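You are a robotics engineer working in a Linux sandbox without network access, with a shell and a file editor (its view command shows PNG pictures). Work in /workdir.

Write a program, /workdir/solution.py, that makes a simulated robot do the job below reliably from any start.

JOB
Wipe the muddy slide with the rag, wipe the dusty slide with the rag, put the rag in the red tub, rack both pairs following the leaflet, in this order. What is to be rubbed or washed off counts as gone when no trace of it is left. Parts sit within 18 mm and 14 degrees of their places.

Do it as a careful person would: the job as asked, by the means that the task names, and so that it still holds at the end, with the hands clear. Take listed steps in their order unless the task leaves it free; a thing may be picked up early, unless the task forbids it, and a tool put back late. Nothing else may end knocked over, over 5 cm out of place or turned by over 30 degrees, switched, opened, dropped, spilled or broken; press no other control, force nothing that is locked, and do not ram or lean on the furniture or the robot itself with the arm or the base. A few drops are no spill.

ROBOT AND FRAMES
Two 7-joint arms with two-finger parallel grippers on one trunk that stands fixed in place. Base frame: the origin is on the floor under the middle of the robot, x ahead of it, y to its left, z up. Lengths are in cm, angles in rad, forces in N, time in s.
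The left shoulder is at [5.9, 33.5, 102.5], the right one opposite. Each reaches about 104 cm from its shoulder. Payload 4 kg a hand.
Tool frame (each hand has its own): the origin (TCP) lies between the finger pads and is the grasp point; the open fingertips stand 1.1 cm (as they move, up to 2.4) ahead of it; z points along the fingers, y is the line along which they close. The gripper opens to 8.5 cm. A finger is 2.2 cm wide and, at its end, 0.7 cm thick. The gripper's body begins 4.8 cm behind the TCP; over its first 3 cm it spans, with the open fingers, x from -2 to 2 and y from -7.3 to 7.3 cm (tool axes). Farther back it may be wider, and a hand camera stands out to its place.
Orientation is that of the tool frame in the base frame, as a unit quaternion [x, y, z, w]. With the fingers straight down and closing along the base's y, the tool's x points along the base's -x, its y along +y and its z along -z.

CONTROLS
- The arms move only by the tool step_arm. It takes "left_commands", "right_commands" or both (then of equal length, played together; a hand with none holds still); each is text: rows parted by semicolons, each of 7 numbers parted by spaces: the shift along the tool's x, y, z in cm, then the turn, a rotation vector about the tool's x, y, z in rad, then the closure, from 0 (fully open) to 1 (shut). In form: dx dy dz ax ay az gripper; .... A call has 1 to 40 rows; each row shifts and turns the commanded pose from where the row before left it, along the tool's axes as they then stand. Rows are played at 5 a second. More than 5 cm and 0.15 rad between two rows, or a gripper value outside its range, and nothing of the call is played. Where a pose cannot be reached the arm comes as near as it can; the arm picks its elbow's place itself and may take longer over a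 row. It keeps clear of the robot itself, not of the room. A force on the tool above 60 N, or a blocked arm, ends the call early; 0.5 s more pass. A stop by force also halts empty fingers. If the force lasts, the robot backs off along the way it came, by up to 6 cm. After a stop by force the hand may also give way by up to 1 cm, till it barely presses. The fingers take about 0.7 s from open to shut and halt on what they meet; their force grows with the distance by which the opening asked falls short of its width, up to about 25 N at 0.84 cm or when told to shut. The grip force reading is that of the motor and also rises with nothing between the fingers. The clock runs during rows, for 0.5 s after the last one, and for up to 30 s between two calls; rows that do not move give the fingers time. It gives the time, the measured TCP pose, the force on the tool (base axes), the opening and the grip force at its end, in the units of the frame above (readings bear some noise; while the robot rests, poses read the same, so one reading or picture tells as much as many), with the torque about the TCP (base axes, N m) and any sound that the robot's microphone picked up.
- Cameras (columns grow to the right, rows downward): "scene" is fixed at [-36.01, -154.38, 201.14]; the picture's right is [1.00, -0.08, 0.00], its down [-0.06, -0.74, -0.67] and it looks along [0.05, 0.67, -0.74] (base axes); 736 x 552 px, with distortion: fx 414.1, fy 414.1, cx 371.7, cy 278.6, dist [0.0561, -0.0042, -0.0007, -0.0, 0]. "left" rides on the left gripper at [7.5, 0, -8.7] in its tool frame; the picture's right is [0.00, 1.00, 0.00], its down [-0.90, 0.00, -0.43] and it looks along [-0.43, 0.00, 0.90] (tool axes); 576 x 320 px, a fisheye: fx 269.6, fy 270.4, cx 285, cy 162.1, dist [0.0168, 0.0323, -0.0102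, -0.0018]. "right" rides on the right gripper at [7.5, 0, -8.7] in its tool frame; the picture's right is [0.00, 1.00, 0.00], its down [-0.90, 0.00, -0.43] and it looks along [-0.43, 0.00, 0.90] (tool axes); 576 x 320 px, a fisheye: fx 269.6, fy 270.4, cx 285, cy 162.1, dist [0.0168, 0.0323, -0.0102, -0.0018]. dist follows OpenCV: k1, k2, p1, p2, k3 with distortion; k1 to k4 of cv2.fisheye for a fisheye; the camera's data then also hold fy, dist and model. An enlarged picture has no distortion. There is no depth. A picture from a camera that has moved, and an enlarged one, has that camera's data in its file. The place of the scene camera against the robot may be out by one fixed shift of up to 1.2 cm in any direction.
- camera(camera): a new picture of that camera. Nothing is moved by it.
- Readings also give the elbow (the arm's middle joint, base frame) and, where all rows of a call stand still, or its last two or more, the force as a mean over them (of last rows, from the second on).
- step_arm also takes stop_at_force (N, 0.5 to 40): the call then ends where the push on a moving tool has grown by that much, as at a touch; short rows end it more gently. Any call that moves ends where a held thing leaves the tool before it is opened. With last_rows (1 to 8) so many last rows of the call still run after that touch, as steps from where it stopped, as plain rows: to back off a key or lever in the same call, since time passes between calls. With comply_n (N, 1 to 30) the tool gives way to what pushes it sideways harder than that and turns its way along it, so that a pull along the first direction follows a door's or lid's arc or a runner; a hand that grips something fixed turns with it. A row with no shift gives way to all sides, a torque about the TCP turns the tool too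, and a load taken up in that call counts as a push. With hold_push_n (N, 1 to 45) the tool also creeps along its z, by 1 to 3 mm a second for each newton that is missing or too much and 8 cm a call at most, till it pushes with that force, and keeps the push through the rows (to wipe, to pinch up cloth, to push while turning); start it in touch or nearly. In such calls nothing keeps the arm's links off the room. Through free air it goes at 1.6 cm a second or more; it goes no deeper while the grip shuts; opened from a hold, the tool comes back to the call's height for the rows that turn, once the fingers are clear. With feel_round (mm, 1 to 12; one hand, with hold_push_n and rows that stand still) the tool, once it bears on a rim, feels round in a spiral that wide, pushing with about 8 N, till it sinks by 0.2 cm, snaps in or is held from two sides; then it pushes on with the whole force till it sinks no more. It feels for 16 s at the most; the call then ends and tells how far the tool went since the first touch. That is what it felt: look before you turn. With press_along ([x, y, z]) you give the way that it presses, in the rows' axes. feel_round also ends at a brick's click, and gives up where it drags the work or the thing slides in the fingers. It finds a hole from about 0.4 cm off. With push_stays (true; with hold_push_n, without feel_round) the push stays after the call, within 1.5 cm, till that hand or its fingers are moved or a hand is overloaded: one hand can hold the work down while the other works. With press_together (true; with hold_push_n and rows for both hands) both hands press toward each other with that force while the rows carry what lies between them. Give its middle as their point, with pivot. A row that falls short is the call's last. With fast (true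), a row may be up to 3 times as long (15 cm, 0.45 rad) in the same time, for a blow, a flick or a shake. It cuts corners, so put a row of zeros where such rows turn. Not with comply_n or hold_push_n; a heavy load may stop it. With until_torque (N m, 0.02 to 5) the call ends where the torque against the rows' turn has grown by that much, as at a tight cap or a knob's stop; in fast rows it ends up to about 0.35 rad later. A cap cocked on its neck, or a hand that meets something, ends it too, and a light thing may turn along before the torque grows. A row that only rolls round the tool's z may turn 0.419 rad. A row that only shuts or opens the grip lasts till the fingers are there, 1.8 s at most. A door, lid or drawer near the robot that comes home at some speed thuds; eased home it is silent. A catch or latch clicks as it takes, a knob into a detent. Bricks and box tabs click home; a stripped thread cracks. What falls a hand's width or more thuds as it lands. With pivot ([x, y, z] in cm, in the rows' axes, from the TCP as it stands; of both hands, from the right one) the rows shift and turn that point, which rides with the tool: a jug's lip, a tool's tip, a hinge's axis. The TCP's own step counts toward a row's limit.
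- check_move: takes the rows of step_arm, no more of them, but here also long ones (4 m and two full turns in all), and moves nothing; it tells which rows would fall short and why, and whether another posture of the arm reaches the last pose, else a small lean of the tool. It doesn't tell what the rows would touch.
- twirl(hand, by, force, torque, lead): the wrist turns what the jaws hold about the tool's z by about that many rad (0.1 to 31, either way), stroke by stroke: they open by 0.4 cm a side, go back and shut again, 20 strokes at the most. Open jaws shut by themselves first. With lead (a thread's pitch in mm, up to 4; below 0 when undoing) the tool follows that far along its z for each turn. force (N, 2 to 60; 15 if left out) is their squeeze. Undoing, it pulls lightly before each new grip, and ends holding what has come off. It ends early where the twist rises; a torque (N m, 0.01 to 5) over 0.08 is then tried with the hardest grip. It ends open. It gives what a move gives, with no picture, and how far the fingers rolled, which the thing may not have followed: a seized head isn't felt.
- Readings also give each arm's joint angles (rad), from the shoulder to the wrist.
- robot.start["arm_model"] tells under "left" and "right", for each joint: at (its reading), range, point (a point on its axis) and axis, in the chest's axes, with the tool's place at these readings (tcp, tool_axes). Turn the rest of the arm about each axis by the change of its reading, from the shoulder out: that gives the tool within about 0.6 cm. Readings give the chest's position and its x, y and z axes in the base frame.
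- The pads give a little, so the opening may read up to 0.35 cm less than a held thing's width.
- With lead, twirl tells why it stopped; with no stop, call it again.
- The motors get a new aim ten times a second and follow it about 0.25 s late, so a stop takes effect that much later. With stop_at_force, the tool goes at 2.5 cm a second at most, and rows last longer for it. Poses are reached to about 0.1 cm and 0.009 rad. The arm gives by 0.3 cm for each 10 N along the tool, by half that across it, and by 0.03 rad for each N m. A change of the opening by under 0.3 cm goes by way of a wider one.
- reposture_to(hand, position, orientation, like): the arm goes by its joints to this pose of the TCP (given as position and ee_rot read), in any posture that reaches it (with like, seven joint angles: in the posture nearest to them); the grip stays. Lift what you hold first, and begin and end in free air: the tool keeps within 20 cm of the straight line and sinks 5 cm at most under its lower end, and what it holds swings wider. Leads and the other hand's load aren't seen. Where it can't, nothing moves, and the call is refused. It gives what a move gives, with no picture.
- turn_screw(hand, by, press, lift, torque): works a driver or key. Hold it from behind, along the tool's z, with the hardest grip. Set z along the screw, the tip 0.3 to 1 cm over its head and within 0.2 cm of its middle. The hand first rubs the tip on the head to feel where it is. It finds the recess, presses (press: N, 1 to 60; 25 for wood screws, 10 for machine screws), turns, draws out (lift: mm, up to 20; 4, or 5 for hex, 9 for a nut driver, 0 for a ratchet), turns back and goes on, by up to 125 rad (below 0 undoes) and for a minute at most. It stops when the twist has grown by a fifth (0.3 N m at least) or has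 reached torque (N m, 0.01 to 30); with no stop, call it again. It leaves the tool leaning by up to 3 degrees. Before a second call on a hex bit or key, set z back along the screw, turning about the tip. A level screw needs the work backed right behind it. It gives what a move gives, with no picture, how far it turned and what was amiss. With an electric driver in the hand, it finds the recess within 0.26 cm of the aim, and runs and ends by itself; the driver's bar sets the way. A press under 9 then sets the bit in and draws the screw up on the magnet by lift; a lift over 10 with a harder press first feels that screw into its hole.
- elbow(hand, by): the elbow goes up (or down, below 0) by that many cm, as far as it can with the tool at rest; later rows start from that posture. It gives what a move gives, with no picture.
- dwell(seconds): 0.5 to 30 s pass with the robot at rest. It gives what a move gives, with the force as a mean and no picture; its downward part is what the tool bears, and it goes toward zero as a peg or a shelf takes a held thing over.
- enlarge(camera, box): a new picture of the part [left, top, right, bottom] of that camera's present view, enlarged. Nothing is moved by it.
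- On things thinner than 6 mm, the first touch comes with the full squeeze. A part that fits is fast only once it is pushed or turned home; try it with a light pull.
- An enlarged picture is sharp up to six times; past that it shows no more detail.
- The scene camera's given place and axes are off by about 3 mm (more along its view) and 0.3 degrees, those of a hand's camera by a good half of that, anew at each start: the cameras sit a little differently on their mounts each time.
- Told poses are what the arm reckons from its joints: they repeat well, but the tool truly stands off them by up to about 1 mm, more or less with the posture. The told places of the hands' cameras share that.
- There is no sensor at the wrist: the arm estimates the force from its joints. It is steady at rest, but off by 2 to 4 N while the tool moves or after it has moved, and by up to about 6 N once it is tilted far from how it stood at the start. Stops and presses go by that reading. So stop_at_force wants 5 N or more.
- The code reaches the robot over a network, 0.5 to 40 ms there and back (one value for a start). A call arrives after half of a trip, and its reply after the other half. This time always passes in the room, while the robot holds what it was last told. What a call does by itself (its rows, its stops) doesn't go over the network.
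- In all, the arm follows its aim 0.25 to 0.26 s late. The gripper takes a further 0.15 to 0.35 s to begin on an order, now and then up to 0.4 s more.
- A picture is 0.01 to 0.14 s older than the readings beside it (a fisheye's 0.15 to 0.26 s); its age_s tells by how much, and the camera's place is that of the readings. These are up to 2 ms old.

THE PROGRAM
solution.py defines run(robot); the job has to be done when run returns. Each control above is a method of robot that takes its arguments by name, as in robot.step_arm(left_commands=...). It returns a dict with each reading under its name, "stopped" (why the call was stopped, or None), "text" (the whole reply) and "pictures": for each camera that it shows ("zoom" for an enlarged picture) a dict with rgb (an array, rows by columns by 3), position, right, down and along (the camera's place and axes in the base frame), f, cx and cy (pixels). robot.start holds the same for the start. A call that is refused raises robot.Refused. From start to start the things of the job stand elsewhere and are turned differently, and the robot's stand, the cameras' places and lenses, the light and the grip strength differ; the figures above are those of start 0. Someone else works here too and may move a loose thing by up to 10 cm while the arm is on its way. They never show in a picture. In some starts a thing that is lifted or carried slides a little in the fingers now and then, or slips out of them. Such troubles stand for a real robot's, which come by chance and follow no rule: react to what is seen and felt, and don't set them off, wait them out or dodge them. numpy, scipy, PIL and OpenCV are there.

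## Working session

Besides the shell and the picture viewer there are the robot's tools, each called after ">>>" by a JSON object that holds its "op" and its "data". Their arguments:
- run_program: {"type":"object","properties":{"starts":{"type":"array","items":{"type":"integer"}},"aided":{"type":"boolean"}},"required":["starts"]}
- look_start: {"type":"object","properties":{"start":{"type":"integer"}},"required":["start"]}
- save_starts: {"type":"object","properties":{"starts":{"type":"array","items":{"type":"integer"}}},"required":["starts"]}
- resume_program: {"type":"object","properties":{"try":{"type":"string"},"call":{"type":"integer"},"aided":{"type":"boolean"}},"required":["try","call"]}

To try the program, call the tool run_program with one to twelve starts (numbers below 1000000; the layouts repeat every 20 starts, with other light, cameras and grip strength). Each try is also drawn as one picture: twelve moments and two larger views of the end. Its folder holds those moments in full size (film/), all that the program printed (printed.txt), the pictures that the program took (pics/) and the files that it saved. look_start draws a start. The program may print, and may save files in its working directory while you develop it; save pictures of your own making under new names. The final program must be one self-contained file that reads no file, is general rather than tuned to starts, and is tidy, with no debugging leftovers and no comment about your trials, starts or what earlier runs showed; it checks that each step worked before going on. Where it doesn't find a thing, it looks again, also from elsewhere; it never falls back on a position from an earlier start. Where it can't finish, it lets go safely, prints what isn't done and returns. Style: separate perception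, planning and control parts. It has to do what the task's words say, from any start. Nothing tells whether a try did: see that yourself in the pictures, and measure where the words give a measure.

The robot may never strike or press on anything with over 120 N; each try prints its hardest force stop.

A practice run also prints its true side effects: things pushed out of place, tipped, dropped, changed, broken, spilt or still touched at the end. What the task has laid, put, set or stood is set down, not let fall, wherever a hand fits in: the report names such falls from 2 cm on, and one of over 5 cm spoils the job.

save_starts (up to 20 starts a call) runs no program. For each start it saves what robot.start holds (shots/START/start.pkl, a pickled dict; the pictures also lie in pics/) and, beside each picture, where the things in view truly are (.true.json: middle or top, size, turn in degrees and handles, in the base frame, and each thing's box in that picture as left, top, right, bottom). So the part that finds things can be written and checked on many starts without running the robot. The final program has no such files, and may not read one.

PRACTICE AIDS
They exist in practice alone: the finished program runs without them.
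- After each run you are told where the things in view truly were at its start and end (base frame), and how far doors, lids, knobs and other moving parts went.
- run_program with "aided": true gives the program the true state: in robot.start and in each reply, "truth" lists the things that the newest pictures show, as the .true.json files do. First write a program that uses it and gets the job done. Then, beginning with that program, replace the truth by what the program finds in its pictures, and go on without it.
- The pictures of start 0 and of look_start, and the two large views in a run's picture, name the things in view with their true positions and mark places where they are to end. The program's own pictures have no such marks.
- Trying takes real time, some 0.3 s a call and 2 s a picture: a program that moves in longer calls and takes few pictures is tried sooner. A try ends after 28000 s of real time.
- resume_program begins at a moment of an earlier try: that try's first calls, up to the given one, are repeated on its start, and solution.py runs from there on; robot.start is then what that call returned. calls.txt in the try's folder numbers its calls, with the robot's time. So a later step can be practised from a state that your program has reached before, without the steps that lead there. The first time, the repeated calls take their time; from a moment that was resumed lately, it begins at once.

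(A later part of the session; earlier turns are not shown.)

```bash
cd /workdir/dev; cat c_planning.py d_control.py
```

```text
# ---------------------------------------------------------------------------------------------
# Planning: what the arms can reach
# ---------------------------------------------------------------------------------------------

def tool_axes(spin, tilt=0.0):
    """Fingers down, the camera's side toward `spin` and the fingers leaning that way by `tilt`."""
    return turn(spin * UP) @ turn([0.0, -tilt, 0.0]) @ np.diag([1.0, -1.0, -1.0])


class Arm:
    """One arm's reach, reckoned with its elbow up."""

    UPPER_ARM, FOREARM, HAND = 42.1, 31.4, 31.0

    def __init__(self, name, shoulder):
        self.name, self.shoulder = name, shoulder
        self.side = np.sign(shoulder[1])

    def bearing(self, point):
        return np.arctan2(*(point - self.shoulder)[1::-1])

    def wrist(self, tool):
        return tool.p - self.HAND * tool.R[:, 2]

    def posture(self, tool):
        """The wrist's distance from the shoulder, its bend and its roll from the middle of its range."""
        wrist = self.wrist(tool) - self.shoulder
        span, across = np.linalg.norm(wrist), unit(np.cross(UP, wrist))
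        cosine = (span ** 2 + self.FOREARM ** 2 - self.UPPER_ARM ** 2) / (2 * span * self.FOREARM)
        forearm = turn(np.arccos(np.clip(cosine, -1, 1)) * across) @ wrist / span
        hinge = np.cross(forearm, tool.R[:, 2])
        bend = np.arctan2(hinge @ across, forearm @ tool.R[:, 2])
        return span, bend, np.arctan2(hinge @ tool.R[:, 0], -hinge @ tool.R[:, 1])

    def strain(self, *tools):
        """0 where all the poses are easy, and 1 or more where one is out of reach."""
        span, bend, roll = np.array([self.posture(tool) for tool in tools]).T
        return np.max([(span - 65) / 7, (38 - span) / 8, (bend - 1.7) / 0.25, (0.6 - bend) / 0.35,
                       (np.abs(roll) - 2.45) / 0.45], initial=0.0)

    def _attitude(self, tool):
        """The tool's lean from straight down, and its spin counted the way that the wrist can roll."""
        lean = unit(np.cross(-UP, tool.R[:, 2])) * np.arccos(np.clip(-tool.R[2, 2], -1, 1))
        spin = Pose(tool.p, turn(-lean) @ tool.R).yaw
        rolled = self.bearing(self.wrist(tool)) + self.posture(tool)[2]
        return np.r_[tool.p, lean, rolled + wrap(spin - rolled)]

    def path(self, start, goal, stride):
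        """Tool poses on the straight way to a goal, each a row's length from the one before."""
        begin, end = self._attitude(start), self._attitude(goal)
        if separation(start, goal)[1] < 0.4:
            end[6] = begin[6] + wrap(end[6] - begin[6])
        change = end - begin
        rows = max(np.linalg.norm(change[:3]) / stride, (np.linalg.norm(change[3:6]) + abs(change[6])) / 0.135, 1)
        return [Pose(state[:3], turn(state[3:6]) @ tool_axes(state[6]))
                for state in np.linspace(begin, end, int(np.ceil(rows)) + 1)[1:]]

    def rest(self, y=None):
        """A pose to wait in, high over the table."""
        return Pose([50.0, self.side * 45.0 if y is None else y, TABLE_TOP + 27], tool_axes(0.0, 0.25))

    def viewpoints(self, target, distance, spins=(0.0,)):
        """Tool poses from which the camera sees a place past the fingers, with their costs."""
        found = []
        for spin, tilt, aside in itertools.product((*spins, self.bearing(target)), np.radians([12, 2, 22, 32, 42]),
                                                   np.radians([0, -15, 15, -30, 30])):
            axes = tool_axes(spin, tilt)
            sight = axes @ CAMERA_MOUNT.R @ turn([0.235, 0, 0]) @ [np.sin(aside), 0, np.cos(aside)]
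            tool = Pose(target - distance * sight - axes @ CAMERA_MOUNT.p, axes)
            strain = self.strain(tool)
            if strain < 0.9 and tool.p[2] >= TABLE_TOP + 14:
                found.append((4 * np.arccos(min(-sight[2], 1.0)) + strain + 0.5 * (spin not in spins), tool))
        return found


class Obstacles:
    """The room that the things take up, each taken as solid down to the table."""

    CELL, CORNER, SIZE = 0.2, np.array([20.0, -70.0]), (450, 750)
    LEVELS = TABLE_TOP + np.arange(1.0, 11.1, 0.5)

    def __init__(self, sightings, stand):
        heights = self.heights = np.full(self.SIZE, TABLE_TOP)
        for sighting in (*sightings, stand):
            surface = sighting.pose.apply(sighting.shape.surface)
            np.maximum.at(heights, self._cells(surface), surface[:, 2])
        self.to_stand = stand.pose.inverse()
        self.gaps = self.CELL * np.stack([
            cv2.distanceTransform((heights < level - 0.25).astype(np.uint8), cv2.DIST_L2, 5)
            for level in self.LEVELS], -1)

    def _cells(self, points):
        cells = np.rint((points[:, :2] - self.CORNER) / self.CELL).astype(int)
        return tuple(np.clip(cells, 0, np.array(self.SIZE) - 1).T)

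    def tops(self, points):
        return self.heights[self._cells(points)]

    def clearance(self, points):
        """The least distance from these points to a thing, or to the leaflet behind the stand."""
        to_things = np.hypot(self.gaps[self._cells(points)], np.maximum(points[:, 2:] - self.LEVELS, 0)).min()
        return min(to_things, 12.5 - self.to_stand.apply(points)[:, 0].max())

    def hand_clearance(self, tool, opening):
        return self.clearance(tool.apply(hand_outline(round(opening, 1))))


# ---------------------------------------------------------------------------------------------
# Planning: moving a shoe
# ---------------------------------------------------------------------------------------------

HOVER = 7.5
RELEASE_GAP = 0.9


@dataclass(eq=False)
class Transfer:
    arm: Arm
    hold: Pose      # the tool in the shoe's frame
    width: float    # of the shoe between the fingers
    opening: float  # of the fingers as they come down
    cost: float


def holds(shape):
    """Ways to hold a shoe across its sole: the tool in its frame, the width there and a cost."""
    for (rank, (x, y, width)), spin, lean in itertools.product(enumerate(shape.grips), (0.0, np.pi), range(-35, 40, 5)):
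        tilt = np.radians(lean)
        tip_height = {"slide": 0.45, "clog": 0.7}[shape.kind]
        axes = tool_axes(spin, tilt)
        tip = np.array([x, y, tip_height + 1.1 * abs(np.sin(tilt))])
        tool = Pose(tip - axes[:, 2] * fingertip_lead(width) + [0.8 * axes[0, 2], 0, 0], axes)
        yield tool, width, 0.25 * rank + 2.5 * tilt ** 2 + 0.2 * (spin > 0)


def plan_transfer(arms, shoe, goal, others, stand):
    """The best way to take a shoe to a goal in one grip, or None."""
    around, beside = Obstacles([shoe, *others], stand), Obstacles(others, stand)
    options = []
    for hold, width, cost in holds(shoe.shape):
        pick, place = shoe.pose @ hold, goal @ hold
        above = [pick.raised(DECK_HEIGHT + HOVER), place.raised(HOVER)]
        strains = [(arm.strain(pick, place, *above), arm) for arm in arms]
        if min(strain for strain, _ in strains) >= 1:
            continue
        room, opening = max((min(around.hand_clearance(pick, width + gap), 0.9), width + gap)
                            for gap in (0.6, 1.0, 1.4, 1.8, 2.2))
        room_there = min(beside.hand_clearance(place.raised(0.4), width + RELEASE_GAP), 0.7)
        if min(room, room_there) > 0.1:
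            options += [Transfer(arm, hold, width, opening, cost + 2 * strain ** 2 - 2 * room - 2 * room_there)
                        for strain, arm in strains if strain < 1]
    return min(options, key=lambda option: option.cost, default=None)


def plan_stopover(arms, shoe, yaw, others, stand, serves):
    """A free pose on the table, with the transfer to it, from which the work can go on; or None."""
    obstacles = Obstacles(others, stand)
    spots = [stand.pose.apply([x, y, 0.0]) for x in (-22.0, -24.5) for y in np.arange(-30.0, 31.0, 3.0)]
    for turned in (0.0, 0.4, -0.4):
        for spot in sorted(spots, key=lambda spot: np.linalg.norm(spot - shoe.pose.p)):
            pose = upright(*spot, yaw + turned)
            if obstacles.clearance(pose.apply(underside(shoe.shape))) > 1.8 and serves(pose):
                transfer = plan_transfer(arms, shoe, pose, others, stand)
                if transfer:
                    return pose, transfer
    return None


def plan_carry(arm, shape, hold, pick, place, obstacles):
    """The lowest height of the TCP at which a held shoe clears everything on its way."""
    in_hand = hold.inverse().apply(underside(shape))
    for height in TABLE_TOP + hold.p[2] + np.arange(7.5, 14.0, 1.0):
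        way = arm.path(pick.at_height(height), place.at_height(height), 1.5)
        margins = np.clip([np.linalg.norm((tool.p - place.p)[:2]) / 5 for tool in way], 0.2, 1.3)
        if all(obstacles.clearance(tool.apply(in_hand)) >= margin for tool, margin in zip(way, margins)):
            break
    return height


# ---------------------------------------------------------------------------------------------
# Planning: working with the rag
# ---------------------------------------------------------------------------------------------

def plan_touch(arm, points, obstacles, spins=None, opening=0.3):
    """The best tool pose for the shut fingers to touch the first of these points and reach the others.

    Gives the pose and its cost, or None and infinity.
    """
    best = None, np.inf
    spins = spins or (0.0, *(arm.bearing(points[0]) + np.radians([0, -30, 30])))
    for spin, tilt in itertools.product(spins, np.radians(range(0, 45, 4))):
        axes = tool_axes(spin, tilt)
        tools = [Pose(point - axes @ [-1.1 * ramp(tilt, 0.0, 0.2), 0, fingertip_lead(0.0)], axes) for point in points]
        strain, lifted = arm.strain(*tools, tools[0].raised(10.0)), arm.strain(tools[0].raised(RAG_HANG + 5))
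        room = min(1.5, *(obstacles.hand_clearance(tool.raised(1.5), opening) for tool in tools))
        cost = tilt + 5 * tilt ** 2 + strain ** 2 + ramp(lifted, 0.6, 1.1) - room + 0.3 * (spin != spins[0])
        if strain < 1 and room > 0.5 and cost < best[1]:
            best = tools[0], cost
    return best


@dataclass(eq=False)
class Pinch:
    tool: Pose
    opening: float
    level: bool     # whether the rag lies on a level face here, which the fingers may press on
    cost: float


def plan_pinch(arm, rag, obstacles):
    """Where and how to pinch up the rag with nothing else between the fingers, or None."""
    options = []
    spins = (0.0, arm.bearing(rag.middle), -arm.side * np.pi / 2)
    for point, spin, opening in itertools.product(rag.core[:600:5], spins, (5.9, 3.0)):
        swept = lattice([-1.3, 0.0, 1.3], np.linspace(-1, 1, 15) * (opening / 2 + 1.0), 0.0)
        tops = obstacles.tops(upright(*point, spin).apply(swept))
        level = np.ptp(tops) < 0.3
        cost = 0.4 * np.linalg.norm(point - rag.middle) + 0.3 * abs(spin) - 0.2 * opening - 1.5 * level
        options.append((cost, np.r_[point[:2], tops.max() + 0.3 * (not level)], spin, opening, level))
    pinches = []
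    for cost, point, spin, opening, level in sorted(options, key=lambda option: option[0])[:30]:
        tool, effort = plan_touch(arm, [point], obstacles, (spin,), opening)
        if tool:
            pinches.append(Pinch(tool, opening, level, cost + effort))
    return min(pinches, key=lambda pinch: pinch.cost, default=None)


def within_reach(arm, tool):
    """The pose with its fingers leaning away from the shoulder as far as it takes to reach it."""
    across = np.cross(heading(arm.bearing(tool.p)), UP)
    leaning = [Pose(tool.p, turn(lean * across) @ tool.R) for lean in np.arange(0.0, 0.6, 0.04)]
    return next((pose for pose in leaning if arm.strain(pose) < 1), tool)


def wiping_strokes(centre):
    """A closed run of points in a slide's frame that scrubs to and fro over a stain."""
    lanes = [(x, y, 0.0) for y in (0.0, 0.6, 0.0, -0.6) for x in (-0.9, -1.8, -0.8, 0.2, 1.2, 0.0)]
    return np.r_[np.clip(centre[0], -4.6, -3.6), 0.0, FOOTBED_HEIGHT] + np.array([(0.0, 0.0, 0.0), *lanes])


# ---------------------------------------------------------------------------------------------
# Control
# ---------------------------------------------------------------------------------------------

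class Setback(Exception):
    """A step went wrong; it may be tried again."""


class Hand:
    """Moves one arm, works its fingers and takes pictures with its camera."""

    TOUCH = 7.0
    THINNEST = {"rag": 0.07, "shoe": 1.0}

    def __init__(self, body, name):
        start = body.reading
        self.body, self.name = body, name
        shoulder = start["chest position"] + np.array(start["arm_model"][name]["point"][1]) @ start["chest axes"]
        self.arm = Arm(name, shoulder)
        self.lens = body.robot.camera(camera=name)["pictures"][name]
        self.mount = self.pose.inverse() @ camera_pose(self.lens)
        self.cast = colour_cast(self.lens)
        self.closure = 0.0
        self.load = None

    @property
    def pose(self):
        reading = self.body.reading
        return Pose(reading[f"{self.name}_position"], Rotation.from_quat(reading[f"{self.name}_ee_rot"]).as_matrix())

    @property
    def opening(self):
        return float(np.clip(self.body.reading[f"{self.name}_width"], 0.0, FULL_OPENING))

    @property
    def safe_height(self):
        """The lowest height of the TCP at which the hand and its load pass over everything."""
        return TABLE_TOP + (RAG_HANG + 7.0 if self.load == "rag" else 15.0)

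    def follow(self, poses, **options):
        """Play poses as rows; tells why the robot stopped early, or None."""
        for first in range(0, len(poses), 40):
            part = poses[first:first + 40]
            steps = (before.inverse() @ after for before, after in zip([self.pose, *part], part))
            rows = (np.r_[step.p, Rotation.from_matrix(step.R).as_rotvec(), self.closure] for step in steps)
            text = "; ".join(" ".join(f"{value:.4f}" for value in row) for row in rows)
            reply = self.body.reading = self.body.robot.step_arm(**{f"{self.name}_commands": text}, **options)
            if self.load and (self.opening < self.THINNEST[self.load] or "left the tool" in (reply["stopped"] or "")):
                lost, self.load = self.load, None
                raise Setback(f"the {lost} slipped out of the {self.name} hand")
            if reply["stopped"]:
                return reply["stopped"]
            if "out of reach" in reply["text"]:
                return "out of reach"
        return None

    def move(self, *goals, stride=4.0):
        """Go through free air by straight ways."""
        if self.load:
            stride = min(stride, 3.0)
        poses = [pose for start, goal in zip([self.pose, *goals], goals) for pose in self.arm.path(start, goal, stride)]
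        why = self.follow(poses + poses[-1:])
        distance, angle = separation(self.pose, goals[-1])
        if distance > 1.0 or angle > 0.08:
            raise Setback(f"the {self.name} hand did not get where it should ({why})")

    def travel(self, goal):
        """Go to a pose over the top of everything, with the other hand out of the way."""
        self.body.make_way(self, goal)
        over = [within_reach(self.arm, pose.at_height(self.safe_height)) for pose in (self.pose, goal)
                if pose.p[2] < self.safe_height - 0.5]
        self.move(*over, goal)

    def rise(self):
        if self.pose.p[2] < self.safe_height - 0.5:
            self.move(self.pose.raised(0.7), self.pose.raised(2.0),
                      within_reach(self.arm, self.pose.at_height(max(self.safe_height, self.pose.p[2] + 2.0))))

    def draw_back(self, distance):
        """Pull the fingers out along their own length."""
        self.move(self.pose @ Pose([0.0, 0.0, -distance]), stride=1.5)

    def lower(self, goal, beyond=0.0):
        """Come down to a pose and slowly `beyond` it, stopping at a touch; gives the height left above the pose."""
        poses = self.arm.path(self.pose, goal.raised(0.5), 0.5)
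        poses += self.arm.path(poses[-1], goal.raised(-beyond), 0.2)
        self.follow(poses, stop_at_force=self.TOUCH)
        return self.pose.p[2] - goal.p[2]

    def set_fingers(self, opening, **options):
        self.closure = float(np.clip(1 - opening / FULL_OPENING, 0.0, 1.0))
        self.follow([self.pose] * 4, **options)

    def release(self, opening):
        self.load = None
        self.set_fingers(opening)

    def pressing(self, force):
        """The options that keep the tool pressed down on what is under it."""
        return {"hold_push_n": force, "press_along": [float(value) for value in -UP @ self.pose.R]}

    def rub(self, shifts, force):
        return self.follow([self.pose.shifted(shift) for shift in shifts], **self.pressing(force))

    def look(self, points=None):
        """A new view: all that the camera sees, or enlarged to some points. None if these are out of sight."""
        if points is None:
            picture = self.body.robot.camera(camera=self.name)["pictures"][self.name]
        else:
            pixels = to_pixels(self.lens, self.pose @ self.mount, points)
            size = self.lens["rgb"].shape[1::-1]
            low, high = np.clip([pixels.min(0) - 12, pixels.max(0) + 12], 0, size).astype(int)
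            if (high - low).min() < 20:
                return None
            picture = self.body.robot.enlarge(camera=self.name, box=np.r_[low, high].tolist())["pictures"]["zoom"]
        return View(picture, self.cast, self.opening)


class Body:
    """The robot with its two hands, which keep to their own sides of each other."""

    SPACING = 27.0

    def __init__(self, robot):
        self.robot, self.reading = robot, robot.start
        self.hands = {name: Hand(self, name) for name in ("left", "right")}
        self.arms = [hand.arm for hand in self.hands.values()]

    def other(self, hand):
        return next(each for each in self.hands.values() if each is not hand)

    def unfold(self):
        """Bring both arms to rest with the elbows up and the wrists in the middle of their range."""
        for hand in self.hands.values():
            for lift in (6.0, 12.0, 0.0):
                goal = hand.arm.rest().raised(lift)
                try:
                    self.reading = self.robot.reposture_to(
                        hand=hand.name, position=goal.p.tolist(), like=[0, 0.3, 0, 1.6, 0, 1.1, 0],
                        orientation=Rotation.from_matrix(goal.R).as_quat().tolist())
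                    break
                except self.robot.Refused:
                    continue
            hand.move(goal)

    def make_way(self, hand, goal):
        """Move the other hand aside if it is too near to where this one is going."""
        other = self.other(hand)
        side = other.arm.side
        line = max(side * goal.p[1], side * hand.arm.wrist(goal)[1]) + self.SPACING
        if min(side * other.pose.p[1], side * other.arm.wrist(other.pose)[1]) < line:
            other.rise()
            other.move(within_reach(other.arm, other.arm.rest(side * max(line + 3.0, side * other.pose.p[1]))))
```

```bash
cd /workdir/dev; cat z_debug.py off.py lg.sh build.sh; ls ../runs | tail -20
```

```text
# ===== development wrapper (not part of the final program) =====
import pickle as _pk, traceback as _tb, time as _tm, sys as _sys, json as _js
_N = {'muddy slide': 'left slide', 'dusty slide': 'right slide', 'left small clog': 'left clog', 'right small clog': 'right clog',
      'rag': 'rag', 'tub': 'tub', 'bamboo sandal stand': 'stand'}
_S = {'n': 0, 'truth': {}, 't': 0, 'meta': {}}
def _log(*a):
    with open('log.txt', 'a') as f: print(*a, file=f)
def _ps(p): return f"({p.p[0]:.2f},{p.p[1]:.2f},{p.p[2]:.2f} y{np.degrees(p.yaw):.1f} s{np.degrees(min(p.slope, np.pi-p.slope)):.0f})"
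def _f(x):
    if isinstance(x, Sighting):
        n = f"{x.shape.foot} {x.shape.kind}".strip(); t = _S['truth'].get(n); e = ''
        if t and x.pose.p[2] > 50:
            c = np.array(t.get('centre', t.get('top'))); h = {'slide': 2.8, 'clog': 2.55, 'stand': 5, 'tub': .4}[x.shape.kind]
            e = f" ERR {np.round(x.pose.apply([0, 0, h]) - c, 2)} {np.degrees(wrap(x.pose.yaw - np.radians(t['yaw'] + (0 if x.shape.foot else 90)))):.1f} tilt {t.get('tilt')}"
        return f"[{n} {_ps(x.pose)} m{x.match:.2f} s{x.seen:.2f} c{x.colour:.2f}{e}]"
    if isinstance(x, Pose): return _ps(x)
    if isinstance(x, Shape): return f"{x.foot} {x.kind}"
    if isinstance(x, Stain): return f"stain {x.strength:.3f} {x.centre.round(1)} seen {x.seen:.2f}"
    if isinstance(x, Cloth): return f"cloth {x.middle.round(1)} area {len(x.cells) * .16:.0f}"
    if isinstance(x, Transfer): return f"transfer {x.arm.name} {_ps(x.hold)} w{x.width:.2f} o{x.opening:.1f} c{x.cost:.2f}"
    if isinstance(x, Pinch): return f'pinch {_ps(x.tool)} o{x.opening} level {x.level} c{x.cost:.2f}'
    if isinstance(x, (Hand, Arm)): return x.name
    if isinstance(x, (tuple, list)): return '(' + ', '.join(_f(y) for y in x[:6]) + ')'
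    if isinstance(x, (float, np.floating)): return f"{x:.2f}"
    if isinstance(x, (str, bool, int, np.bool_)) or x is None: return str(x)
    return '.'
def _wrap(owner, name, args=False):
    g = owner is None; fn = globals().get(name) if g else owner.__dict__.get(name)
    if fn is None: return
    st = isinstance(fn, staticmethod); fn = fn.__func__ if st else fn
    def w(*a, **k):
        if args: _log(f"  >> {name}", *[_f(x) for x in a])
        t = _tm.process_time(); r = fn(*a, **k)
        if name != 'align' or _sys._getframe(1).f_code.co_name in ('has_stayed', 'check_hold', 'move_shoe', 'stand_shift', 'follow_held'):
            _log(f"     {name} -> {_f(r)}  [{_tm.process_time() - t:.1f}s]")
        return r
    if g: globals()[name] = w
    else: setattr(owner, name, staticmethod(w) if st else w)
for _n in 'identify align has_white_sole find_stain find_rag rag_share_below plan_transfer plan_carry plan_pinch likely_poses follow_held'.split(): _wrap(None, _n)
for _n in 'wipe put_rag_away rack review pick_rag check_stand rag_is_in_tub stop_over let_go'.split(): _wrap(Job, _n, True)
_wrap(Hand, 'lower'); _wrap(Scout, 'survey', True)
class _Proxy:
    def __init__(s, r): s._r = r; s.start = r.start; s.Refused = r.Refused
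    def __getattr__(s, name):
        def call(**k):
            try: r = getattr(s._r, name)(**k)
            except s._r.Refused as e:
                _log('REFUSED', name, e); raise
            _S['n'] += 1; n = _S['n']
            for t in r.get('truth') or []:
                if t['name'] in _N:
                    m = _N[t['name']]; o = _S['truth'].get(m); _S['truth'][m] = t
                    key = lambda t: np.r_[t.get('centre', t.get('top')), t.get('yaw', 0) / 10, t.get('tilt', 0) / 10]
                    if o is None or np.abs(key(o) - key(t)).max() > 0.15: _log('        TRUTH', m, t.get('centre', t.get('top')), t.get('yaw'), t.get('tilt'), t.get('top_z', ''))
            if 'left_position' in r and name not in ('camera', 'enlarge'):
                _S['last'] = r
                h = k.get('hand') or ('left' if 'left_commands' in k else 'right')
                p = Pose(r[h + '_position'], Rotation.from_quat(r[h + '_ee_rot']).as_matrix())
                fs = [f.name for f in _tb.extract_stack()[:-1] if f.name not in ('w', 'follow', 'call')][-2:]
                _log(n, f"t{r['t']:.0f}", '/'.join(fs), h[0], k.get(h + '_commands', '').count(';') + 1, _ps(p), 'F', r[h + '_force'], 'w', r[h + '_width'], r[h + '_finger_force'],
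                     'q', np.round(r[h + '_joint angles'], 1).tolist(), 'ez', r[h + '_elbow'][2], r['stopped'] or '', {a: b for a, b in r.items() if not a.startswith(('left_', 'right_', 'chest')) and 'joints allow' not in a and a not in ('t', 'text', 'stopped', 'pictures', 'truth')} or '')
            elif r.get('pictures'):
                _log(n, name, k)
                l = _S.get('last', s.start); h = k['camera']
                _S['meta'][n] = dict(cam=h, truth=dict(_S['truth']), pic={a: b for a, b in list(r['pictures'].values())[0].items() if a != 'rgb'}, width=l.get(h + '_width'),
                                     pos=l.get(h + '_position'), rot=l.get(h + '_ee_rot'), why=[f.name for f in _tb.extract_stack()[:-1] if f.name not in ('w', 'call')][-4:])
            return r
        return call
_run = run
def run(robot):
    p = _Proxy(robot)
    try:
        job = Job(p); _S['cast'] = {n: h.cast for n, h in job.body.hands.items()}; _log('cast', _S['cast'])
        if 'DEV' in globals(): DEV(job)
        job.carry_out()
        if STAND in job.scout.known:
            c = robot.start['pictures'].get('scene')
            if c:
                u, v = to_pixels(c, camera_pose(c), job.scout.stand.pose.apply([3, -8, 8])).astype(int)
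                p.enlarge(camera='scene', box=[int(u - 62), int(v - 62), int(u + 62), int(v + 62)])
    except Exception:
        _log(_tb.format_exc()); print(_tb.format_exc()[-700:])
    _pk.dump(dict(meta=_S['meta'], cast=_S.get('cast')), open('meta.pkl', 'wb'))
    print('t', _S['last']['t'], 'calls', _S['n'])
import sys,pickle,glob,json,time
sys.path.insert(0,'/workdir/dev')
from core import *
import core
H={'slide':2.8,'clog':2.55,'stand':5,'tub':.4}
def shape_of(n): return STAND if n=='stand' else TUB if n=='tub' else SHOES[tuple(n.split()[::-1])]
def true_pose(n,t):
    sh=shape_of(n); c=np.array(t.get('centre',t.get('top')),float); c[2]-=H[sh.kind]
    if abs(c[2]-74)<.1: c[2]=74
    return upright(*c,np.radians(t['yaw']+(0 if sh.foot else 90)))
class Pic:
    def __init__(s,run,n,m,cast): s.run,s.n,s.m,s.cast=run,n,m,cast; s.why='/'.join(m['why']); s.truth=m['truth']; s.name=f"{run.split('/')[-1]}:{n}"
    def rgb(s): return np.ascontiguousarray(cv2.imread(s.m['file'])[...,::-1])
    def view(s): return View(dict(s.m['pic'],rgb=s.rgb()),s.cast[s.m['cam']],float(np.clip(s.m['width'],0,8.5)))
    def tool(s): return Pose(s.m['pos'],Rotation.from_quat(s.m['rot']).as_matrix())
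    def pose(s,n): return true_pose(n,s.truth[n])
    def subject(s):
        """the thing nearest the middle of a zoom"""
        p=s.m['pic']
        if 'dist' in p or s.m['cam']=='scene': return None
        d={n:np.linalg.norm(to_pixels(p,camera_pose(p),s.pose(n).p+[0,0,3])-288) for n in s.truth if n!='rag'}
        span=576/p['f']*abs(p['position'][2]-77)
        d={n:v for n,v in d.items() if (n=='stand')==(span>36)}
        return min(d,key=d.get) if d else None
def pics(pat):
    for run in sorted(glob.glob('/workdir/runs/'+pat)):
        try: M=pickle.load(open(run+'/meta.pkl','rb'))
        except FileNotFoundError: continue
        first={}
        for m in M['meta'].values():
            for k,v in m['truth'].items(): first.setdefault(k,v)
        files=sorted([f for f in glob.glob(run+'/pics/*.png') if '/000_' not in f],key=lambda f:int(f.split('/')[-1].split('_')[0]))[-len(M['meta']):]
        for (n,m),f in zip(M['meta'].items(),files):
            m['file']=f
            m['truth']={**first,**m['truth']}; yield Pic(run,n,m,M['cast'])
def get(run,n): return next(p for p in pics(run) if p.n==n)
def dots(im,v,P,col=(255,0,0),r=18):
    for p in v.project(P):
        if np.abs(p).max()<5000: cv2.circle(im,(int(p[0]*16),int(p[1]*16)),r,col,-1,cv2.LINE_AA,4)
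def draw(im,v,shape,pose,col=(255,0,0)): dots(im,v,pose.apply(visible_edges(v,shape,pose)[:,:3]),col)
def show(ims,cols=3,names=None,scale=1):
    Hh=max(i.shape[0] for i in ims); W=max(i.shape[1] for i in ims); out=np.zeros((-(-len(ims)//cols)*Hh,cols*W,3),np.uint8)
    for k,i in enumerate(ims):
        i=np.ascontiguousarray(i)
        if names: cv2.putText(i,names[k],(4,16),0,0.55,(255,255,0),1)
        out[k//cols*Hh:k//cols*Hh+i.shape[0],k%cols*W:k%cols*W+i.shape[1]]=i
    cv2.imwrite('/workdir/pics/v.png',cv2.resize(out,None,fx=scale,fy=scale,interpolation=cv2.INTER_AREA)[...,::-1])
#!/bin/bash
# lg.sh RUN  -> compact log
grep -v "enlarge {\|camera {\|plan_touch\|has_white_sole -> True\|likely_poses" /workdir/runs/$1/log.txt | sed -E 's/ *\{"(left|right) joints allow.*//; s/stopped in row/STOP/; s/the force on the tool changed.*/force/; s/  \[[0-9.]+s\]//; s/ q \[[^]]*\] ez [0-9.]+//; s/^ +/ /; s/ +/ /g' | cut -c1-200
#!/bin/bash
# build.sh [final | extra.py]
cd /workdir/dev
cat a_head.py b_perception.py c_planning.py d_control.py e_task.py > core.py
if [ "$1" = final ]; then cp core.py ../solution.py; else cat core.py z_debug.py $1 > ../solution.py; fi
python -m py_compile ../solution.py && wc -l core.py
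007_start15
007_start19
007_start4
007_start7
008_start0
008_start12
008_start19
008_start5
009_start1
009_start10
009_start11
009_start13
009_start14
009_start15
009_start16
009_start2
009_start3
009_start6
009_start8
009_start9
```

```bash
cd /workdir/dev; ./lg.sh 009_start8 | awk '/>> rack/{f=1} f' | wc; ./lg.sh 009_start8 | awk '/>> rack . 3/{f=1} f' | head -150; cat ../runs/009_start8/printed.txt
```

```text
    281    3321   19941
 >> rack . 3
 plan_transfer -> transfer left (-3.51,0.26,2.91 y180.0 s15) w5.67 o7.9 c-2.43
119 t210 travel/move l 7 (44.46,20.21,95.92 y-1.0 s12) F [1.4, -0.5, 2.4] w 8.52 0.1 
 identify -> [left clog (49.83,19.81,74.00 y177.8 s0) m0.86 s1.00 c0.86 ERR [-0.17 0.01 -0.05] -1.2 tilt 0]
121 t212 make_way/move r 6 (50.01,-20.49,100.98 y0.1 s14) F [0.4, 0.4, 0.7] w 8.47 0.0 
122 t214 travel/move l 7 (53.24,19.41,84.34 y-2.3 s15) F [0.7, -0.3, 2.1] w 7.92 0.2 
 align -> [left clog (50.17,19.87,74.00 y177.9 s0) m0.67 s1.00 c0.82 ERR [ 0.17 0.07 -0.05] -1.1 tilt 0]
124 t218 move_shoe/lower l 17 (53.31,19.39,76.86 y-2.4 s15) F [-2.7, 1.2, 2.2] w 7.92 0.0 
 lower -> -0.05
125 t220 move_shoe/set_fingers l 4 (53.32,19.37,76.90 y-2.3 s15) F [-1.3, 0.1, 0.6] w 5.76 20.7 
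 align -> [left clog (-2.18,-0.27,3.37 y-179.5 s15) m0.55 s0.60 c0.58]
 plan_carry -> 89.41
 TRUTH left clog [50.0, 19.8, 89.1] 178.0 0 
127 t222 move_shoe/move l 7 (53.31,19.43,89.47 y-2.3 s15) F [1.0, 0.9, -0.1] w 5.76 20.6 
 align -> [left clog (-2.05,-0.31,3.26 y-179.2 s15) m0.55 s0.61 c0.48]
 follow_held -> [left clog (-2.18,-0.27,3.37 y-179.5 s15) m0.55 s0.60 c0.58]
 TRUTH left clog [67.6, 9.4, 89.0] 0.0 0 
129 t228 move_shoe/move l 28 (64.35,9.67,89.36 y179.7 s15) F [-0.4, 0.9, 0.9] w 5.76 20.6 
 align -> [left clog (-1.80,-0.28,3.37 y-179.5 s18) m0.32 s0.74 c0.08]
 follow_held -> [left clog (-2.20,-0.26,3.08 y-179.5 s14) m0.58 s0.55 c0.51]
 align -> [stand (71.13,13.34,74.00 y-0.1 s0) m0.90 s0.18 c0.32 ERR [ 0.13 -0.16 0. ] -0.1 tilt 0]
 TRUTH left clog [69.9, 9.0, 89.0] 0.0 1 
131 t230 move_shoe/move l 2 (66.67,9.31,89.44 y179.7 s14) F [-1.1, 1.6, 2.4] w 5.76 20.5 
 TRUTH left clog [69.7, 9.1, 81.2] 1.0 1 
132 t235 move_shoe/lower l 23 (66.50,9.33,81.62 y179.8 s14) F [-1.1, -0.2, 3.2] w 5.76 20.8 STOP 20 (left hand): force
 lower -> 0.33
133 t237 release/set_fingers l 4 (66.51,9.33,81.62 y179.8 s14) F [-1.4, 0.0, 2.7] w 6.67 0.1 
134 t238 rise/move l 5 (66.54,9.34,89.05 y179.8 s14) F [0.9, -0.2, 2.1] w 6.67 0.1 
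 >> check_stand .
135 t244 travel/move l 25 (65.65,13.60,104.80 y0.2 s12) F [1.1, -0.9, 1.6] w 8.52 0.0 
 identify -> [stand (71.14,13.52,74.00 y-0.8 s0) m0.67 s0.54 c0.99 ERR [0.14 0.02 0. ] -0.8 tilt 0]
 identify -> [left clog (69.77,9.04,78.60 y-0.2 s0) m0.86 s1.00 c0.79 ERR [ 0.07 -0.06 -0.05] -0.2 tilt 0]
 identify -> [left slide (69.84,26.26,78.60 y-1.4 s0) m0.99 s1.00 c0.85 ERR [0.04 0.06 0. ] -0.4 tilt 0]
 identify -> [right slide (69.95,17.77,78.60 y1.6 s0) m0.99 s1.00 c0.87 ERR [0.05 0.17 0. ] -0.4 tilt 0]
 check_stand -> None
 rack -> True
 >> rack . 4
 plan_transfer -> transfer left (-3.41,-0.26,2.85 y0.0 s10) w5.67 o7.9 c-3.01
140 t246 make_way/move r 4 (49.97,-29.06,100.95 y-0.0 s14) F [0.3, 1.1, 1.5] w 8.47 0.1 
141 t252 travel/move l 27 (53.14,0.87,95.98 y-175.4 s12) F [0.2, 1.5, 1.3] w 8.52 0.0 
 identify -> [right clog (47.90,0.49,74.00 y-174.3 s0) m0.86 s1.00 c0.90 ERR [-0.2 -0.01 -0.05] 0.7 tilt 0]
143 t254 travel/move l 5 (51.23,1.08,84.28 y-174.2 s10) F [0.4, 1.3, 0.9] w 7.92 0.1 
 align -> [right clog (47.92,0.45,74.00 y-174.8 s0) m0.88 s1.00 c0.89 ERR [-0.18 -0.05 -0.05] 0.2 tilt 0]
145 t258 move_shoe/lower l 17 (51.26,1.07,76.81 y-174.2 s10) F [-0.8, -0.2, 2.7] w 7.92 0.1 
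 lower -> -0.04
146 t260 move_shoe/set_fingers l 4 (51.28,1.07,76.84 y-174.2 s10) F [-0.4, -0.8, 2.4] w 5.76 21.2 
 align -> [right clog (2.99,-0.18,3.14 y0.3 s9) m0.92 s0.71 c0.87]
 plan_carry -> 85.35
 TRUTH right clog [49.6, 1.4, 76.6] -169.0 0 
148 t262 move_shoe/move l 6 (51.24,1.13,85.38 y-174.2 s10) F [-0.1, 0.4, 0.7] w 0.24 1.9 STOP 6 (left hand): the held thing left the tool; the commanded pose is now the measured one {'stopped in row 6
149 t264 rise/move l 4 (51.24,1.15,88.98 y-174.2 s10) F [-1.3, 0.6, 1.3] w 0.0 17.4 
 >> rack . 4
 plan_transfer -> transfer left (-3.41,-0.26,2.85 y0.0 s10) w5.67 o7.9 c-3.03
150 t265 travel/move l 3 (53.30,1.06,95.92 y-174.3 s12) F [0.5, 0.3, 2.3] w 8.45 0.8 
 identify -> [right clog (49.35,1.46,74.00 y-169.0 s0) m0.89 s1.00 c0.89 ERR [-0.25 0.06 -0.05] -0.0 tilt 0]
 >> rack . 4
 plan_transfer -> transfer left (-3.41,-0.26,2.85 y0.0 s10) w5.67 o7.9 c-3.09
152 t266 travel/move l 2 (54.78,2.52,95.91 y-169.0 s12) F [-1.8, -0.3, 0.0] w 8.52 0.1 
 identify -> [right clog (49.45,1.53,74.00 y-168.5 s0) m0.84 s1.00 c0.89 ERR [-0.15 0.13 -0.05] 0.5 tilt 0]
154 t268 travel/move l 5 (52.73,2.34,84.31 y-168.7 s10) F [-0.1, 1.2, -0.2] w 7.92 0.1 
 align -> [right clog (49.39,1.40,74.00 y-169.2 s0) m0.89 s1.00 c0.90 ERR [-0.21 0. -0.05] -0.2 tilt 0]
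156 t272 move_shoe/lower l 17 (52.81,2.52,76.85 y-168.1 s10) F [0.7, 1.4, 2.1] w 7.92 0.1 
 lower -> -0.00
 TRUTH right clog [49.5, 1.7, 76.6] -168.0 0 
157 t274 move_shoe/set_fingers l 4 (52.77,2.56,76.89 y-168.2 s10) F [-0.9, 0.9, -0.1] w 5.76 20.7 
 align -> [right clog (3.07,-0.20,3.21 y0.1 s9) m0.93 s0.73 c0.88]
 plan_carry -> 85.35
 TRUTH right clog [49.5, 1.6, 85.0] -169.0 0 
159 t276 move_shoe/move l 6 (52.73,2.46,85.33 y-168.5 s10) F [0.0, -0.6, 0.4] w 5.76 20.7 
 align -> [right clog (3.10,-0.18,3.22 y0.1 s9) m0.90 s0.72 c0.88]
 follow_held -> [right clog (3.07,-0.20,3.21 y0.1 s9) m0.93 s0.73 c0.88]
 TRUTH right clog [67.7, 1.3, 84.9] -1.0 0 
161 t282 move_shoe/move l 26 (64.41,1.11,85.28 y-1.1 s10) F [-0.2, 1.4, 1.9] w 5.76 21.1 
 align -> [right clog (3.02,-0.23,3.18 y0.2 s9) m0.90 s0.72 c0.77]
 follow_held -> [right clog (3.07,-0.20,3.21 y0.1 s9) m0.93 s0.73 c0.88]
 align -> [stand (71.19,13.19,74.00 y-0.5 s0) m0.87 s0.07 c0.06 ERR [ 0.19 -0.31 0. ] -0.5 tilt 0]
 TRUTH right clog [69.7, 1.0, 85.0] -1.0 0 
163 t283 move_shoe/move l 2 (66.52,0.82,85.36 y-0.5 s10) F [-1.8, 2.1, 1.4] w 5.76 21.1 
 TRUTH right clog [69.8, 0.9, 81.2] -1.0 0 
164 t286 move_shoe/lower l 14 (66.50,0.67,81.50 y-0.5 s10) F [-1.6, -0.2, 2.5] w 5.76 21.0 STOP 14 (left hand): force
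 lower -> 0.05
165 t288 release/set_fingers l 4 (66.50,0.67,81.50 y-0.5 s10) F [-1.3, 0.5, 1.6] w 6.67 0.2 
166 t289 rise/move l 5 (66.54,0.74,89.05 y-0.5 s10) F [-0.6, 0.4, -0.6] w 6.67 0.1 
 >> check_stand .
167 t291 travel/move l 7 (65.65,13.57,104.87 y0.5 s12) F [0.3, 0.3, 2.4] w 8.52 0.1 
 identify -> [stand (71.22,14.76,74.00 y-0.4 s0) m0.62 s0.39 c0.49 ERR [0.22 1.26 0. ] -0.4 tilt 0]
 identify -> [left clog (69.80,9.01,78.60 y-0.1 s0) m0.84 s1.00 c0.74 ERR [ 0.1 -0.09 -0.05] -0.1 tilt 0]
 identify -> [left slide (69.84,26.23,78.60 y-1.4 s0) m1.00 s1.00 c0.85 ERR [0.04 0.03 0. ] -0.4 tilt 0]
 identify -> [right slide (69.95,17.73,78.60 y1.6 s0) m0.99 s1.00 c0.87 ERR [0.05 0.13 0. ] -0.4 tilt 0]
 identify -> [right clog (69.90,0.70,78.60 y1.6 s0) m0.71 s1.00 c0.82 ERR [ 0.1 -0.2 -0.05] 2.6 tilt 0]
 check_stand -> None
 rack -> False
 >> rack . 4
 plan_transfer -> transfer left (-3.81,-0.25,2.59 y0.0 s5) w5.36 o6.8 c-2.32
173 t293 travel/move l 3 (64.45,17.64,100.44 y1.1 s12) F [0.4, 1.7, 0.1] w 8.52 0.1 
 identify -> [right slide (69.89,17.80,78.60 y1.8 s0) m0.99 s1.00 c0.90 ERR [-0.01 0.2 0. ] -0.2 tilt 0]
175 t295 travel/move l 4 (66.11,17.42,88.66 y2.1 s5) F [-0.3, 0.7, 4.7] w 6.84 0.1 
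 align -> [right slide (69.95,17.71,78.60 y1.5 s0) m1.00 s0.79 c0.90 ERR [0.05 0.11 0. ] -0.5 tilt 0]
177 t299 move_shoe/lower l 17 (66.15,17.40,81.19 y1.6 s5) F [0.0, 0.3, 2.3] w 6.84 0.0 
 lower -> -0.00
178 t301 move_shoe/set_fingers l 4 (66.15,17.38,81.20 y1.6 s5) F [0.3, -0.1, 1.8] w 5.33 20.3 
 align -> [right slide (3.46,-0.23,3.02 y0.2 s6) m0.91 s0.52 c0.95]
 plan_carry -> 84.09
 TRUTH right slide [69.4, 17.8, 81.4] 3.0 0 
180 t303 move_shoe/move l 4 (66.08,17.49,84.12 y1.7 s5) F [1.7, 0.3, 0.6] w 0.0 16.6 STOP 4 (left hand): the held thing left the tool; the commanded pose is now the measured one {'stopped in row 4 (le
181 t304 rise/move l 4 (66.06,17.50,89.10 y1.7 s5) F [-1.2, -0.2, 0.7] w 0.0 16.3 
 >> rack . 4
 plan_transfer -> transfer left (-2.42,-0.40,2.66 y0.0 s10) w5.39 o6.4 c-2.44
182 t306 travel/move l 4 (64.41,17.62,100.41 y1.6 s12) F [0.4, -0.4, 1.9] w 8.52 0.1 
 identify -> [right slide (69.49,17.84,78.60 y2.5 s0) m0.99 s1.00 c0.89 ERR [0.09 0.04 0. ] -0.5 tilt 0]
184 t308 travel/move l 4 (67.07,17.40,88.71 y2.7 s10) F [-1.7, 0.9, 2.0] w 6.4 0.0 
 align -> [right slide (69.48,17.92,78.60 y2.5 s0) m0.99 s1.00 c0.93 ERR [0.08 0.12 0. ] -0.5 tilt 0]
186 t312 move_shoe/lower l 17 (67.08,17.39,81.29 y2.7 s10) F [0.3, -1.2, 2.8] w 6.4 0.1 
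 lower -> 0.03
187 t313 move_shoe/set_fingers l 4 (67.06,17.40,81.32 y2.6 s10) F [0.7, -0.1, 2.0] w 5.35 21.1 
 align -> [right slide (1.45,-0.35,3.24 y-0.4 s10) m0.91 s0.64 c0.94]
 plan_carry -> 84.16
 TRUTH right slide [69.5, 17.7, 84.3] 3.0 0 
189 t315 move_shoe/move l 4 (67.12,17.27,84.17 y2.6 s10) F [-1.3, -2.3, 1.1] w 5.35 20.6 
 align -> [right slide (0.87,-0.36,3.53 y-0.4 s9) m0.79 s0.75 c0.92]
 follow_held -> [right slide (1.36,-0.37,2.44 y-0.2 s1) m0.98 s0.67 c0.75]
 TRUTH right slide [67.9, 19.0, 84.2] -1.0 0 
191 t316 move_shoe/move l 2 (65.53,18.79,84.10 y-0.7 s10) F [1.4, -0.4, 2.1] w 5.35 21.3 
 align -> [right slide (0.94,-0.37,3.51 y-0.3 s10) m0.83 s0.75 c0.87]
 follow_held -> [right slide (1.26,-0.37,2.85 y-0.1 s5) m0.95 s0.67 c0.83]
 align -> [stand (71.05,14.57,74.00 y-0.7 s0) m0.62 s0.04 c0.04 ERR [0.05 1.07 0. ] -0.7 tilt 0]
 TRUTH right slide [70.4, 19.0, 84.1] 0.0 5 
193 t318 move_shoe/move l 2 (67.98,18.75,84.16 y-0.1 s5) F [-1.3, 0.1, -0.7] w 5.35 20.7 
 TRUTH right slide [70.2, 19.0, 81.5] 0.0 1 
194 t320 move_shoe/lower l 13 (67.93,18.72,81.41 y-0.3 s5) F [0.3, 0.1, 3.2] w 5.35 20.5 STOP 10 (left hand): force
 lower -> 0.36
195 t322 release/set_fingers l 4 (67.94,18.82,81.38 y0.2 s5) F [-1.2, 0.9, 3.9] w 6.28 0.1 
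196 t324 rise/move l 5 (67.96,18.82,89.05 y0.2 s5) F [0.0, 0.5, 1.2] w 6.24 0.1 
 >> check_stand .
197 t325 travel/move l 6 (65.69,14.70,104.91 y-0.2 s12) F [0.0, 1.1, 1.8] w 8.52 0.0 
 identify -> [stand (71.11,14.62,74.00 y-0.5 s0) m0.62 s0.39 c0.51 ERR [0.11 1.12 0. ] -0.5 tilt 0]
 identify -> [left slide (69.84,26.25,78.60 y-1.3 s0) m0.99 s1.00 c0.83 ERR [0.04 0.05 0. ] -0.3 tilt 0]
 identify -> [right slide (70.20,19.20,78.60 y0.9 s0) m0.99 s1.00 c0.82 ERR [-0. 0.1 0. ] -0.1 tilt 0]
 check_stand -> None
 rack -> False
 >> rack . 4
 plan_transfer -> transfer left (-3.41,0.26,2.85 y0.0 s10) w5.67 o7.9 c-3.12
201 t327 travel/move l 3 (64.39,9.01,100.35 y-0.2 s12) F [-0.1, 0.1, 2.0] w 8.52 0.0 
 identify -> [left clog (69.88,9.02,78.60 y-0.4 s0) m0.84 s1.00 c0.81 ERR [ 0.18 -0.08 -0.05] -0.4 tilt 0]
203 t329 travel/move l 4 (66.47,9.36,88.97 y-0.2 s10) F [-0.1, 0.2, 2.8] w 7.92 0.1 
 align -> [left clog (69.91,9.07,78.60 y-0.1 s0) m0.88 s1.00 c0.82 ERR [ 0.21 -0.03 -0.05] -0.1 tilt 0]
205 t333 move_shoe/lower l 18 (66.43,9.37,81.47 y-0.2 s10) F [-0.2, 1.1, 2.4] w 7.88 0.2 
 lower -> 0.02
206 t335 move_shoe/set_fingers l 4 (66.42,9.36,81.48 y-0.2 s10) F [0.4, 0.9, 1.9] w 5.76 21.1 
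 align -> [left clog (3.08,0.32,3.17 y0.3 s10) m0.92 s0.71 c0.69]
While trying to rack the right clog: the shoe slipped out of the left hand
While trying to rack the right clog: the clog has moved
While trying to rack the right clog: the shoe slipped out of the left hand
Not done: rack the right clog; check the result
t 371.3 calls 243
```

```bash
cd /workdir/dev; for r in ../runs/009_*; do echo "== $r: $(cat $r/printed.txt | tr '\n' '|' | cut -c1-400)"; grep -h "\[stand" $r/log.txt | sed -E 's/.*(identify|align) -> \[stand \([^)]*\) (m[0-9.]+ s[0-9.]+ c[-0-9.]+) ERR \[ *([-0-9.]+) +([-0-9.]+) +[-0-9.]+ *\] ([-0-9.]+).*/\1 \3,\4,\5/' | sed 's/identify/I/; s/align/a/' | tr '\n' '|'; echo; done
```

```text
== ../runs/009_start1: The job is done.|t 288.7 calls 169|
     I -> [stand (76.02,-1.17,74.00 y-0.0 s0) m0.69 s1.00 c0.98]  [0.1s]|I 0.21,-0.12,-0.1|a 0.04,0.3,0.1|I 0.1,0.45,0.0|a 0.16,0.02,-0.0|I 0.36,-0.26,-0.3|a 0.16,-0.2,-0.1|I 0.23,-0.06,-0.2|a 0.19,-0.38,-0.2|I 0.27,0.01,-0.0|
== ../runs/009_start10: While trying to rack the right clog: the shoe slipped out of the left hand|While trying to rack the right clog: the clog has moved|The job is done.|t 307.5 calls 182|
I 0.18,0.09,0.0|I 0.14,0.1,0.0|a 0.13,0.24,0.1|I 0.17,0.07,-0.1|a 0.14,0.17,0.4|I 0.16,0.07,-0.1|a -0.11,-0.05,0.2|I 0.21,0.12,-0.2|a 0.16,-0.15,-0.2|I 0.27,0.33,-0.0|
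== ../runs/009_start11: While trying to rack the left clog: the fingers did not close across the clog|While trying to rack the left clog: the clog has moved|The job is done.|t 348.8 calls 222|
I 0.09,-0.27,-0.1|I 0.41,-0.,-0.0|a -0.02,-0.01,0.2|I 0.19,-0.25,-0.1|a 0.08,-0.,-0.0|I 0.11,-0.2,-0.1|a -0.13,0.28,-0.4|I 0.09,-0.11,-0.1|a 0.09,-0.19,-0.6|I 0.4,0.13,0.1|
== ../runs/009_start13: While trying to rack the right clog: the shoe slipped out of the left hand|While trying to rack the right clog: the clog has moved|The job is done.|t 300.9 calls 178|
     I -> [stand (71.05,18.37,74.00 y-0.1 s0) m0.79 s1.00 c0.95]  [0.1s]|I 0.11,0.03,-0.1|a 0.07,0.09,0.4|I 0.12,0.03,-0.0|a 0.09,0.36,0.1|I 0.09,0.03,-0.1|a -0.08,0.14,-0.4|I 0.09,0.1,-0.1|a 0.02,-0.08,-0.4|I 0.14,0.12,0.1|
== ../runs/009_start14: The job is done.|t 295.4 calls 171|
     I -> [stand (71.26,3.61,74.00 y0.2 s0) m0.77 s1.00 c1.00]  [0.1s]|I -0.15,-0.05,-0.1|a 0.23,0.42,0.1|I 0.22,0.04,0.0|a -0.01,-0.3,0.0|I -0.12,-0.19,-0.2|a -0.17,-0.25,0.3|I 0.24,0.23,-0.1|a 0.08,-0.09,-1.4|I -0.11,-0.35,-0.0|
== ../runs/009_start15: The job is done.|t 294.4 calls 169|
     I -> [stand (76.11,3.64,74.00 y0.3 s0) m0.73 s1.00 c0.95]  [0.1s]|I -0.08,0.04,-0.1|a 0.08,0.33,-0.1|I 0.09,0.,0.1|a 0.05,0.18,0.2|I 0.07,0.22,0.1|a -0.05,0.01,0.3|I 0.08,0.27,-0.0|a 0.16,-0.14,0.1|I -0.08,0.06,0.1|
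== ../runs/009_start16: While trying to rack the right clog: the clog has moved|While trying to rack the right clog: the clog has moved|While trying to rack the right clog: the shoe slipped out of the right hand|While trying to rack the right clog: the clog has moved|While trying to rack the right clog: the shoe slipped out of the right hand|While trying to rack the right clog: the clog has moved|The job is done.|t 393.8
     I -> [stand (75.95,3.34,74.00 y-0.3 s0) m0.68 s1.00 c1.00]  [0.1s]|I 0.21,0.05,-0.1|a 0.04,0.07,-0.1|I 0.15,-0.07,-0.4|a 0.07,0.05,-0.1|I 0.18,0.13,-0.1|a 0.1,0.24,-0.6|I 0.02,-0.09,-0.4|a 0.07,-0.15,-0.5|I 0.35,0.17,-0.1|
== ../runs/009_start2: The job is done.|t 282.9 calls 169|
     I -> [stand (71.10,8.51,74.00 y0.2 s0) m0.84 s1.00 c1.00]  [0.1s]|I 0.09,-0.09,-0.1|a 0.1,0.21,0.1|I 0.09,0.03,-0.0|a 0.11,-0.11,-0.1|I 0.16,0.07,-0.1|a -0.04,-0.05,0.2|I 0.16,0.03,-0.2|a 0.17,-0.36,0.9|I 0.13,-0.05,-0.1|
== ../runs/009_start3: The job is done.|t 292.0 calls 173|
     I -> [stand (75.94,3.71,74.00 y-0.1 s0) m0.71 s1.00 c0.96]  [0.1s]|I 0.4,-0.17,-0.1|a -0.03,0.45,-0.1|I -0.12,0.08,-0.2|a 0.45,-0.29,-0.3|I 0.35,-0.15,-0.2|a -0.16,0.14,0.3|I -0.02,0.23,-0.1|a -0.27,0.1,0.3|I 0.44,-0.12,-0.4|
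== ../runs/009_start6: The job is done.|t 279.7 calls 175|
I 0.04,-0.17,0.2|I 0.11,-0.13,0.1|a 0.1,0.06,0.8|I 0.03,-0.12,0.1|a -0.01,0.27,0.3|I 0.04,-0.1,0.2|a 0.06,0.02,-0.7|I 0.05,-0.04,0.1|a 0.04,0.06,0.8|I 0.04,-0.06,0.2|
== ../runs/009_start8: While trying to rack the right clog: the shoe slipped out of the left hand|While trying to rack the right clog: the clog has moved|While trying to rack the right clog: the shoe slipped out of the left hand|Not done: rack the right clog; check the result|t 371.3 calls 243|
I 0.14,0.12,-0.3|I 0.07,0.06,-0.2|a -0.05,0.27,-0.4|I 0.01,0.08,-0.4|a 0.01,-0.19,-0.2|I 0.09,-0.01,-0.7|a 0.13,-0.16,-0.1|I 0.14,0.02,-0.8|a 0.19,-0.31,-0.5|I 0.22,1.26,-0.4|a 0.05,1.07,-0.7|I 0.11,1.12,-0.5|a 0.04,1.47,-0.3|I 0.1,0.3,-0.6|a 0.09,0.86,-1.4|I 0.16,1.16,-0.4|
== ../runs/009_start9: The job is done.|t 289.8 calls 164|
     I -> [stand (76.05,18.09,74.00 y-0.2 s0) m0.69 s1.00 c1.00]  [0.1s]|I 0.19,-0.17,-0.1|a 0.16,0.01,0.1|I 0.19,-0.14,-0.1|a 0.06,-0.26,0.3|I 0.14,-0.16,0.0|a 0.04,0.32,-0.3|I 0.16,-0.13,-0.1|a -0.27,0.05,0.7|I 0.21,-0.13,-0.2|
```

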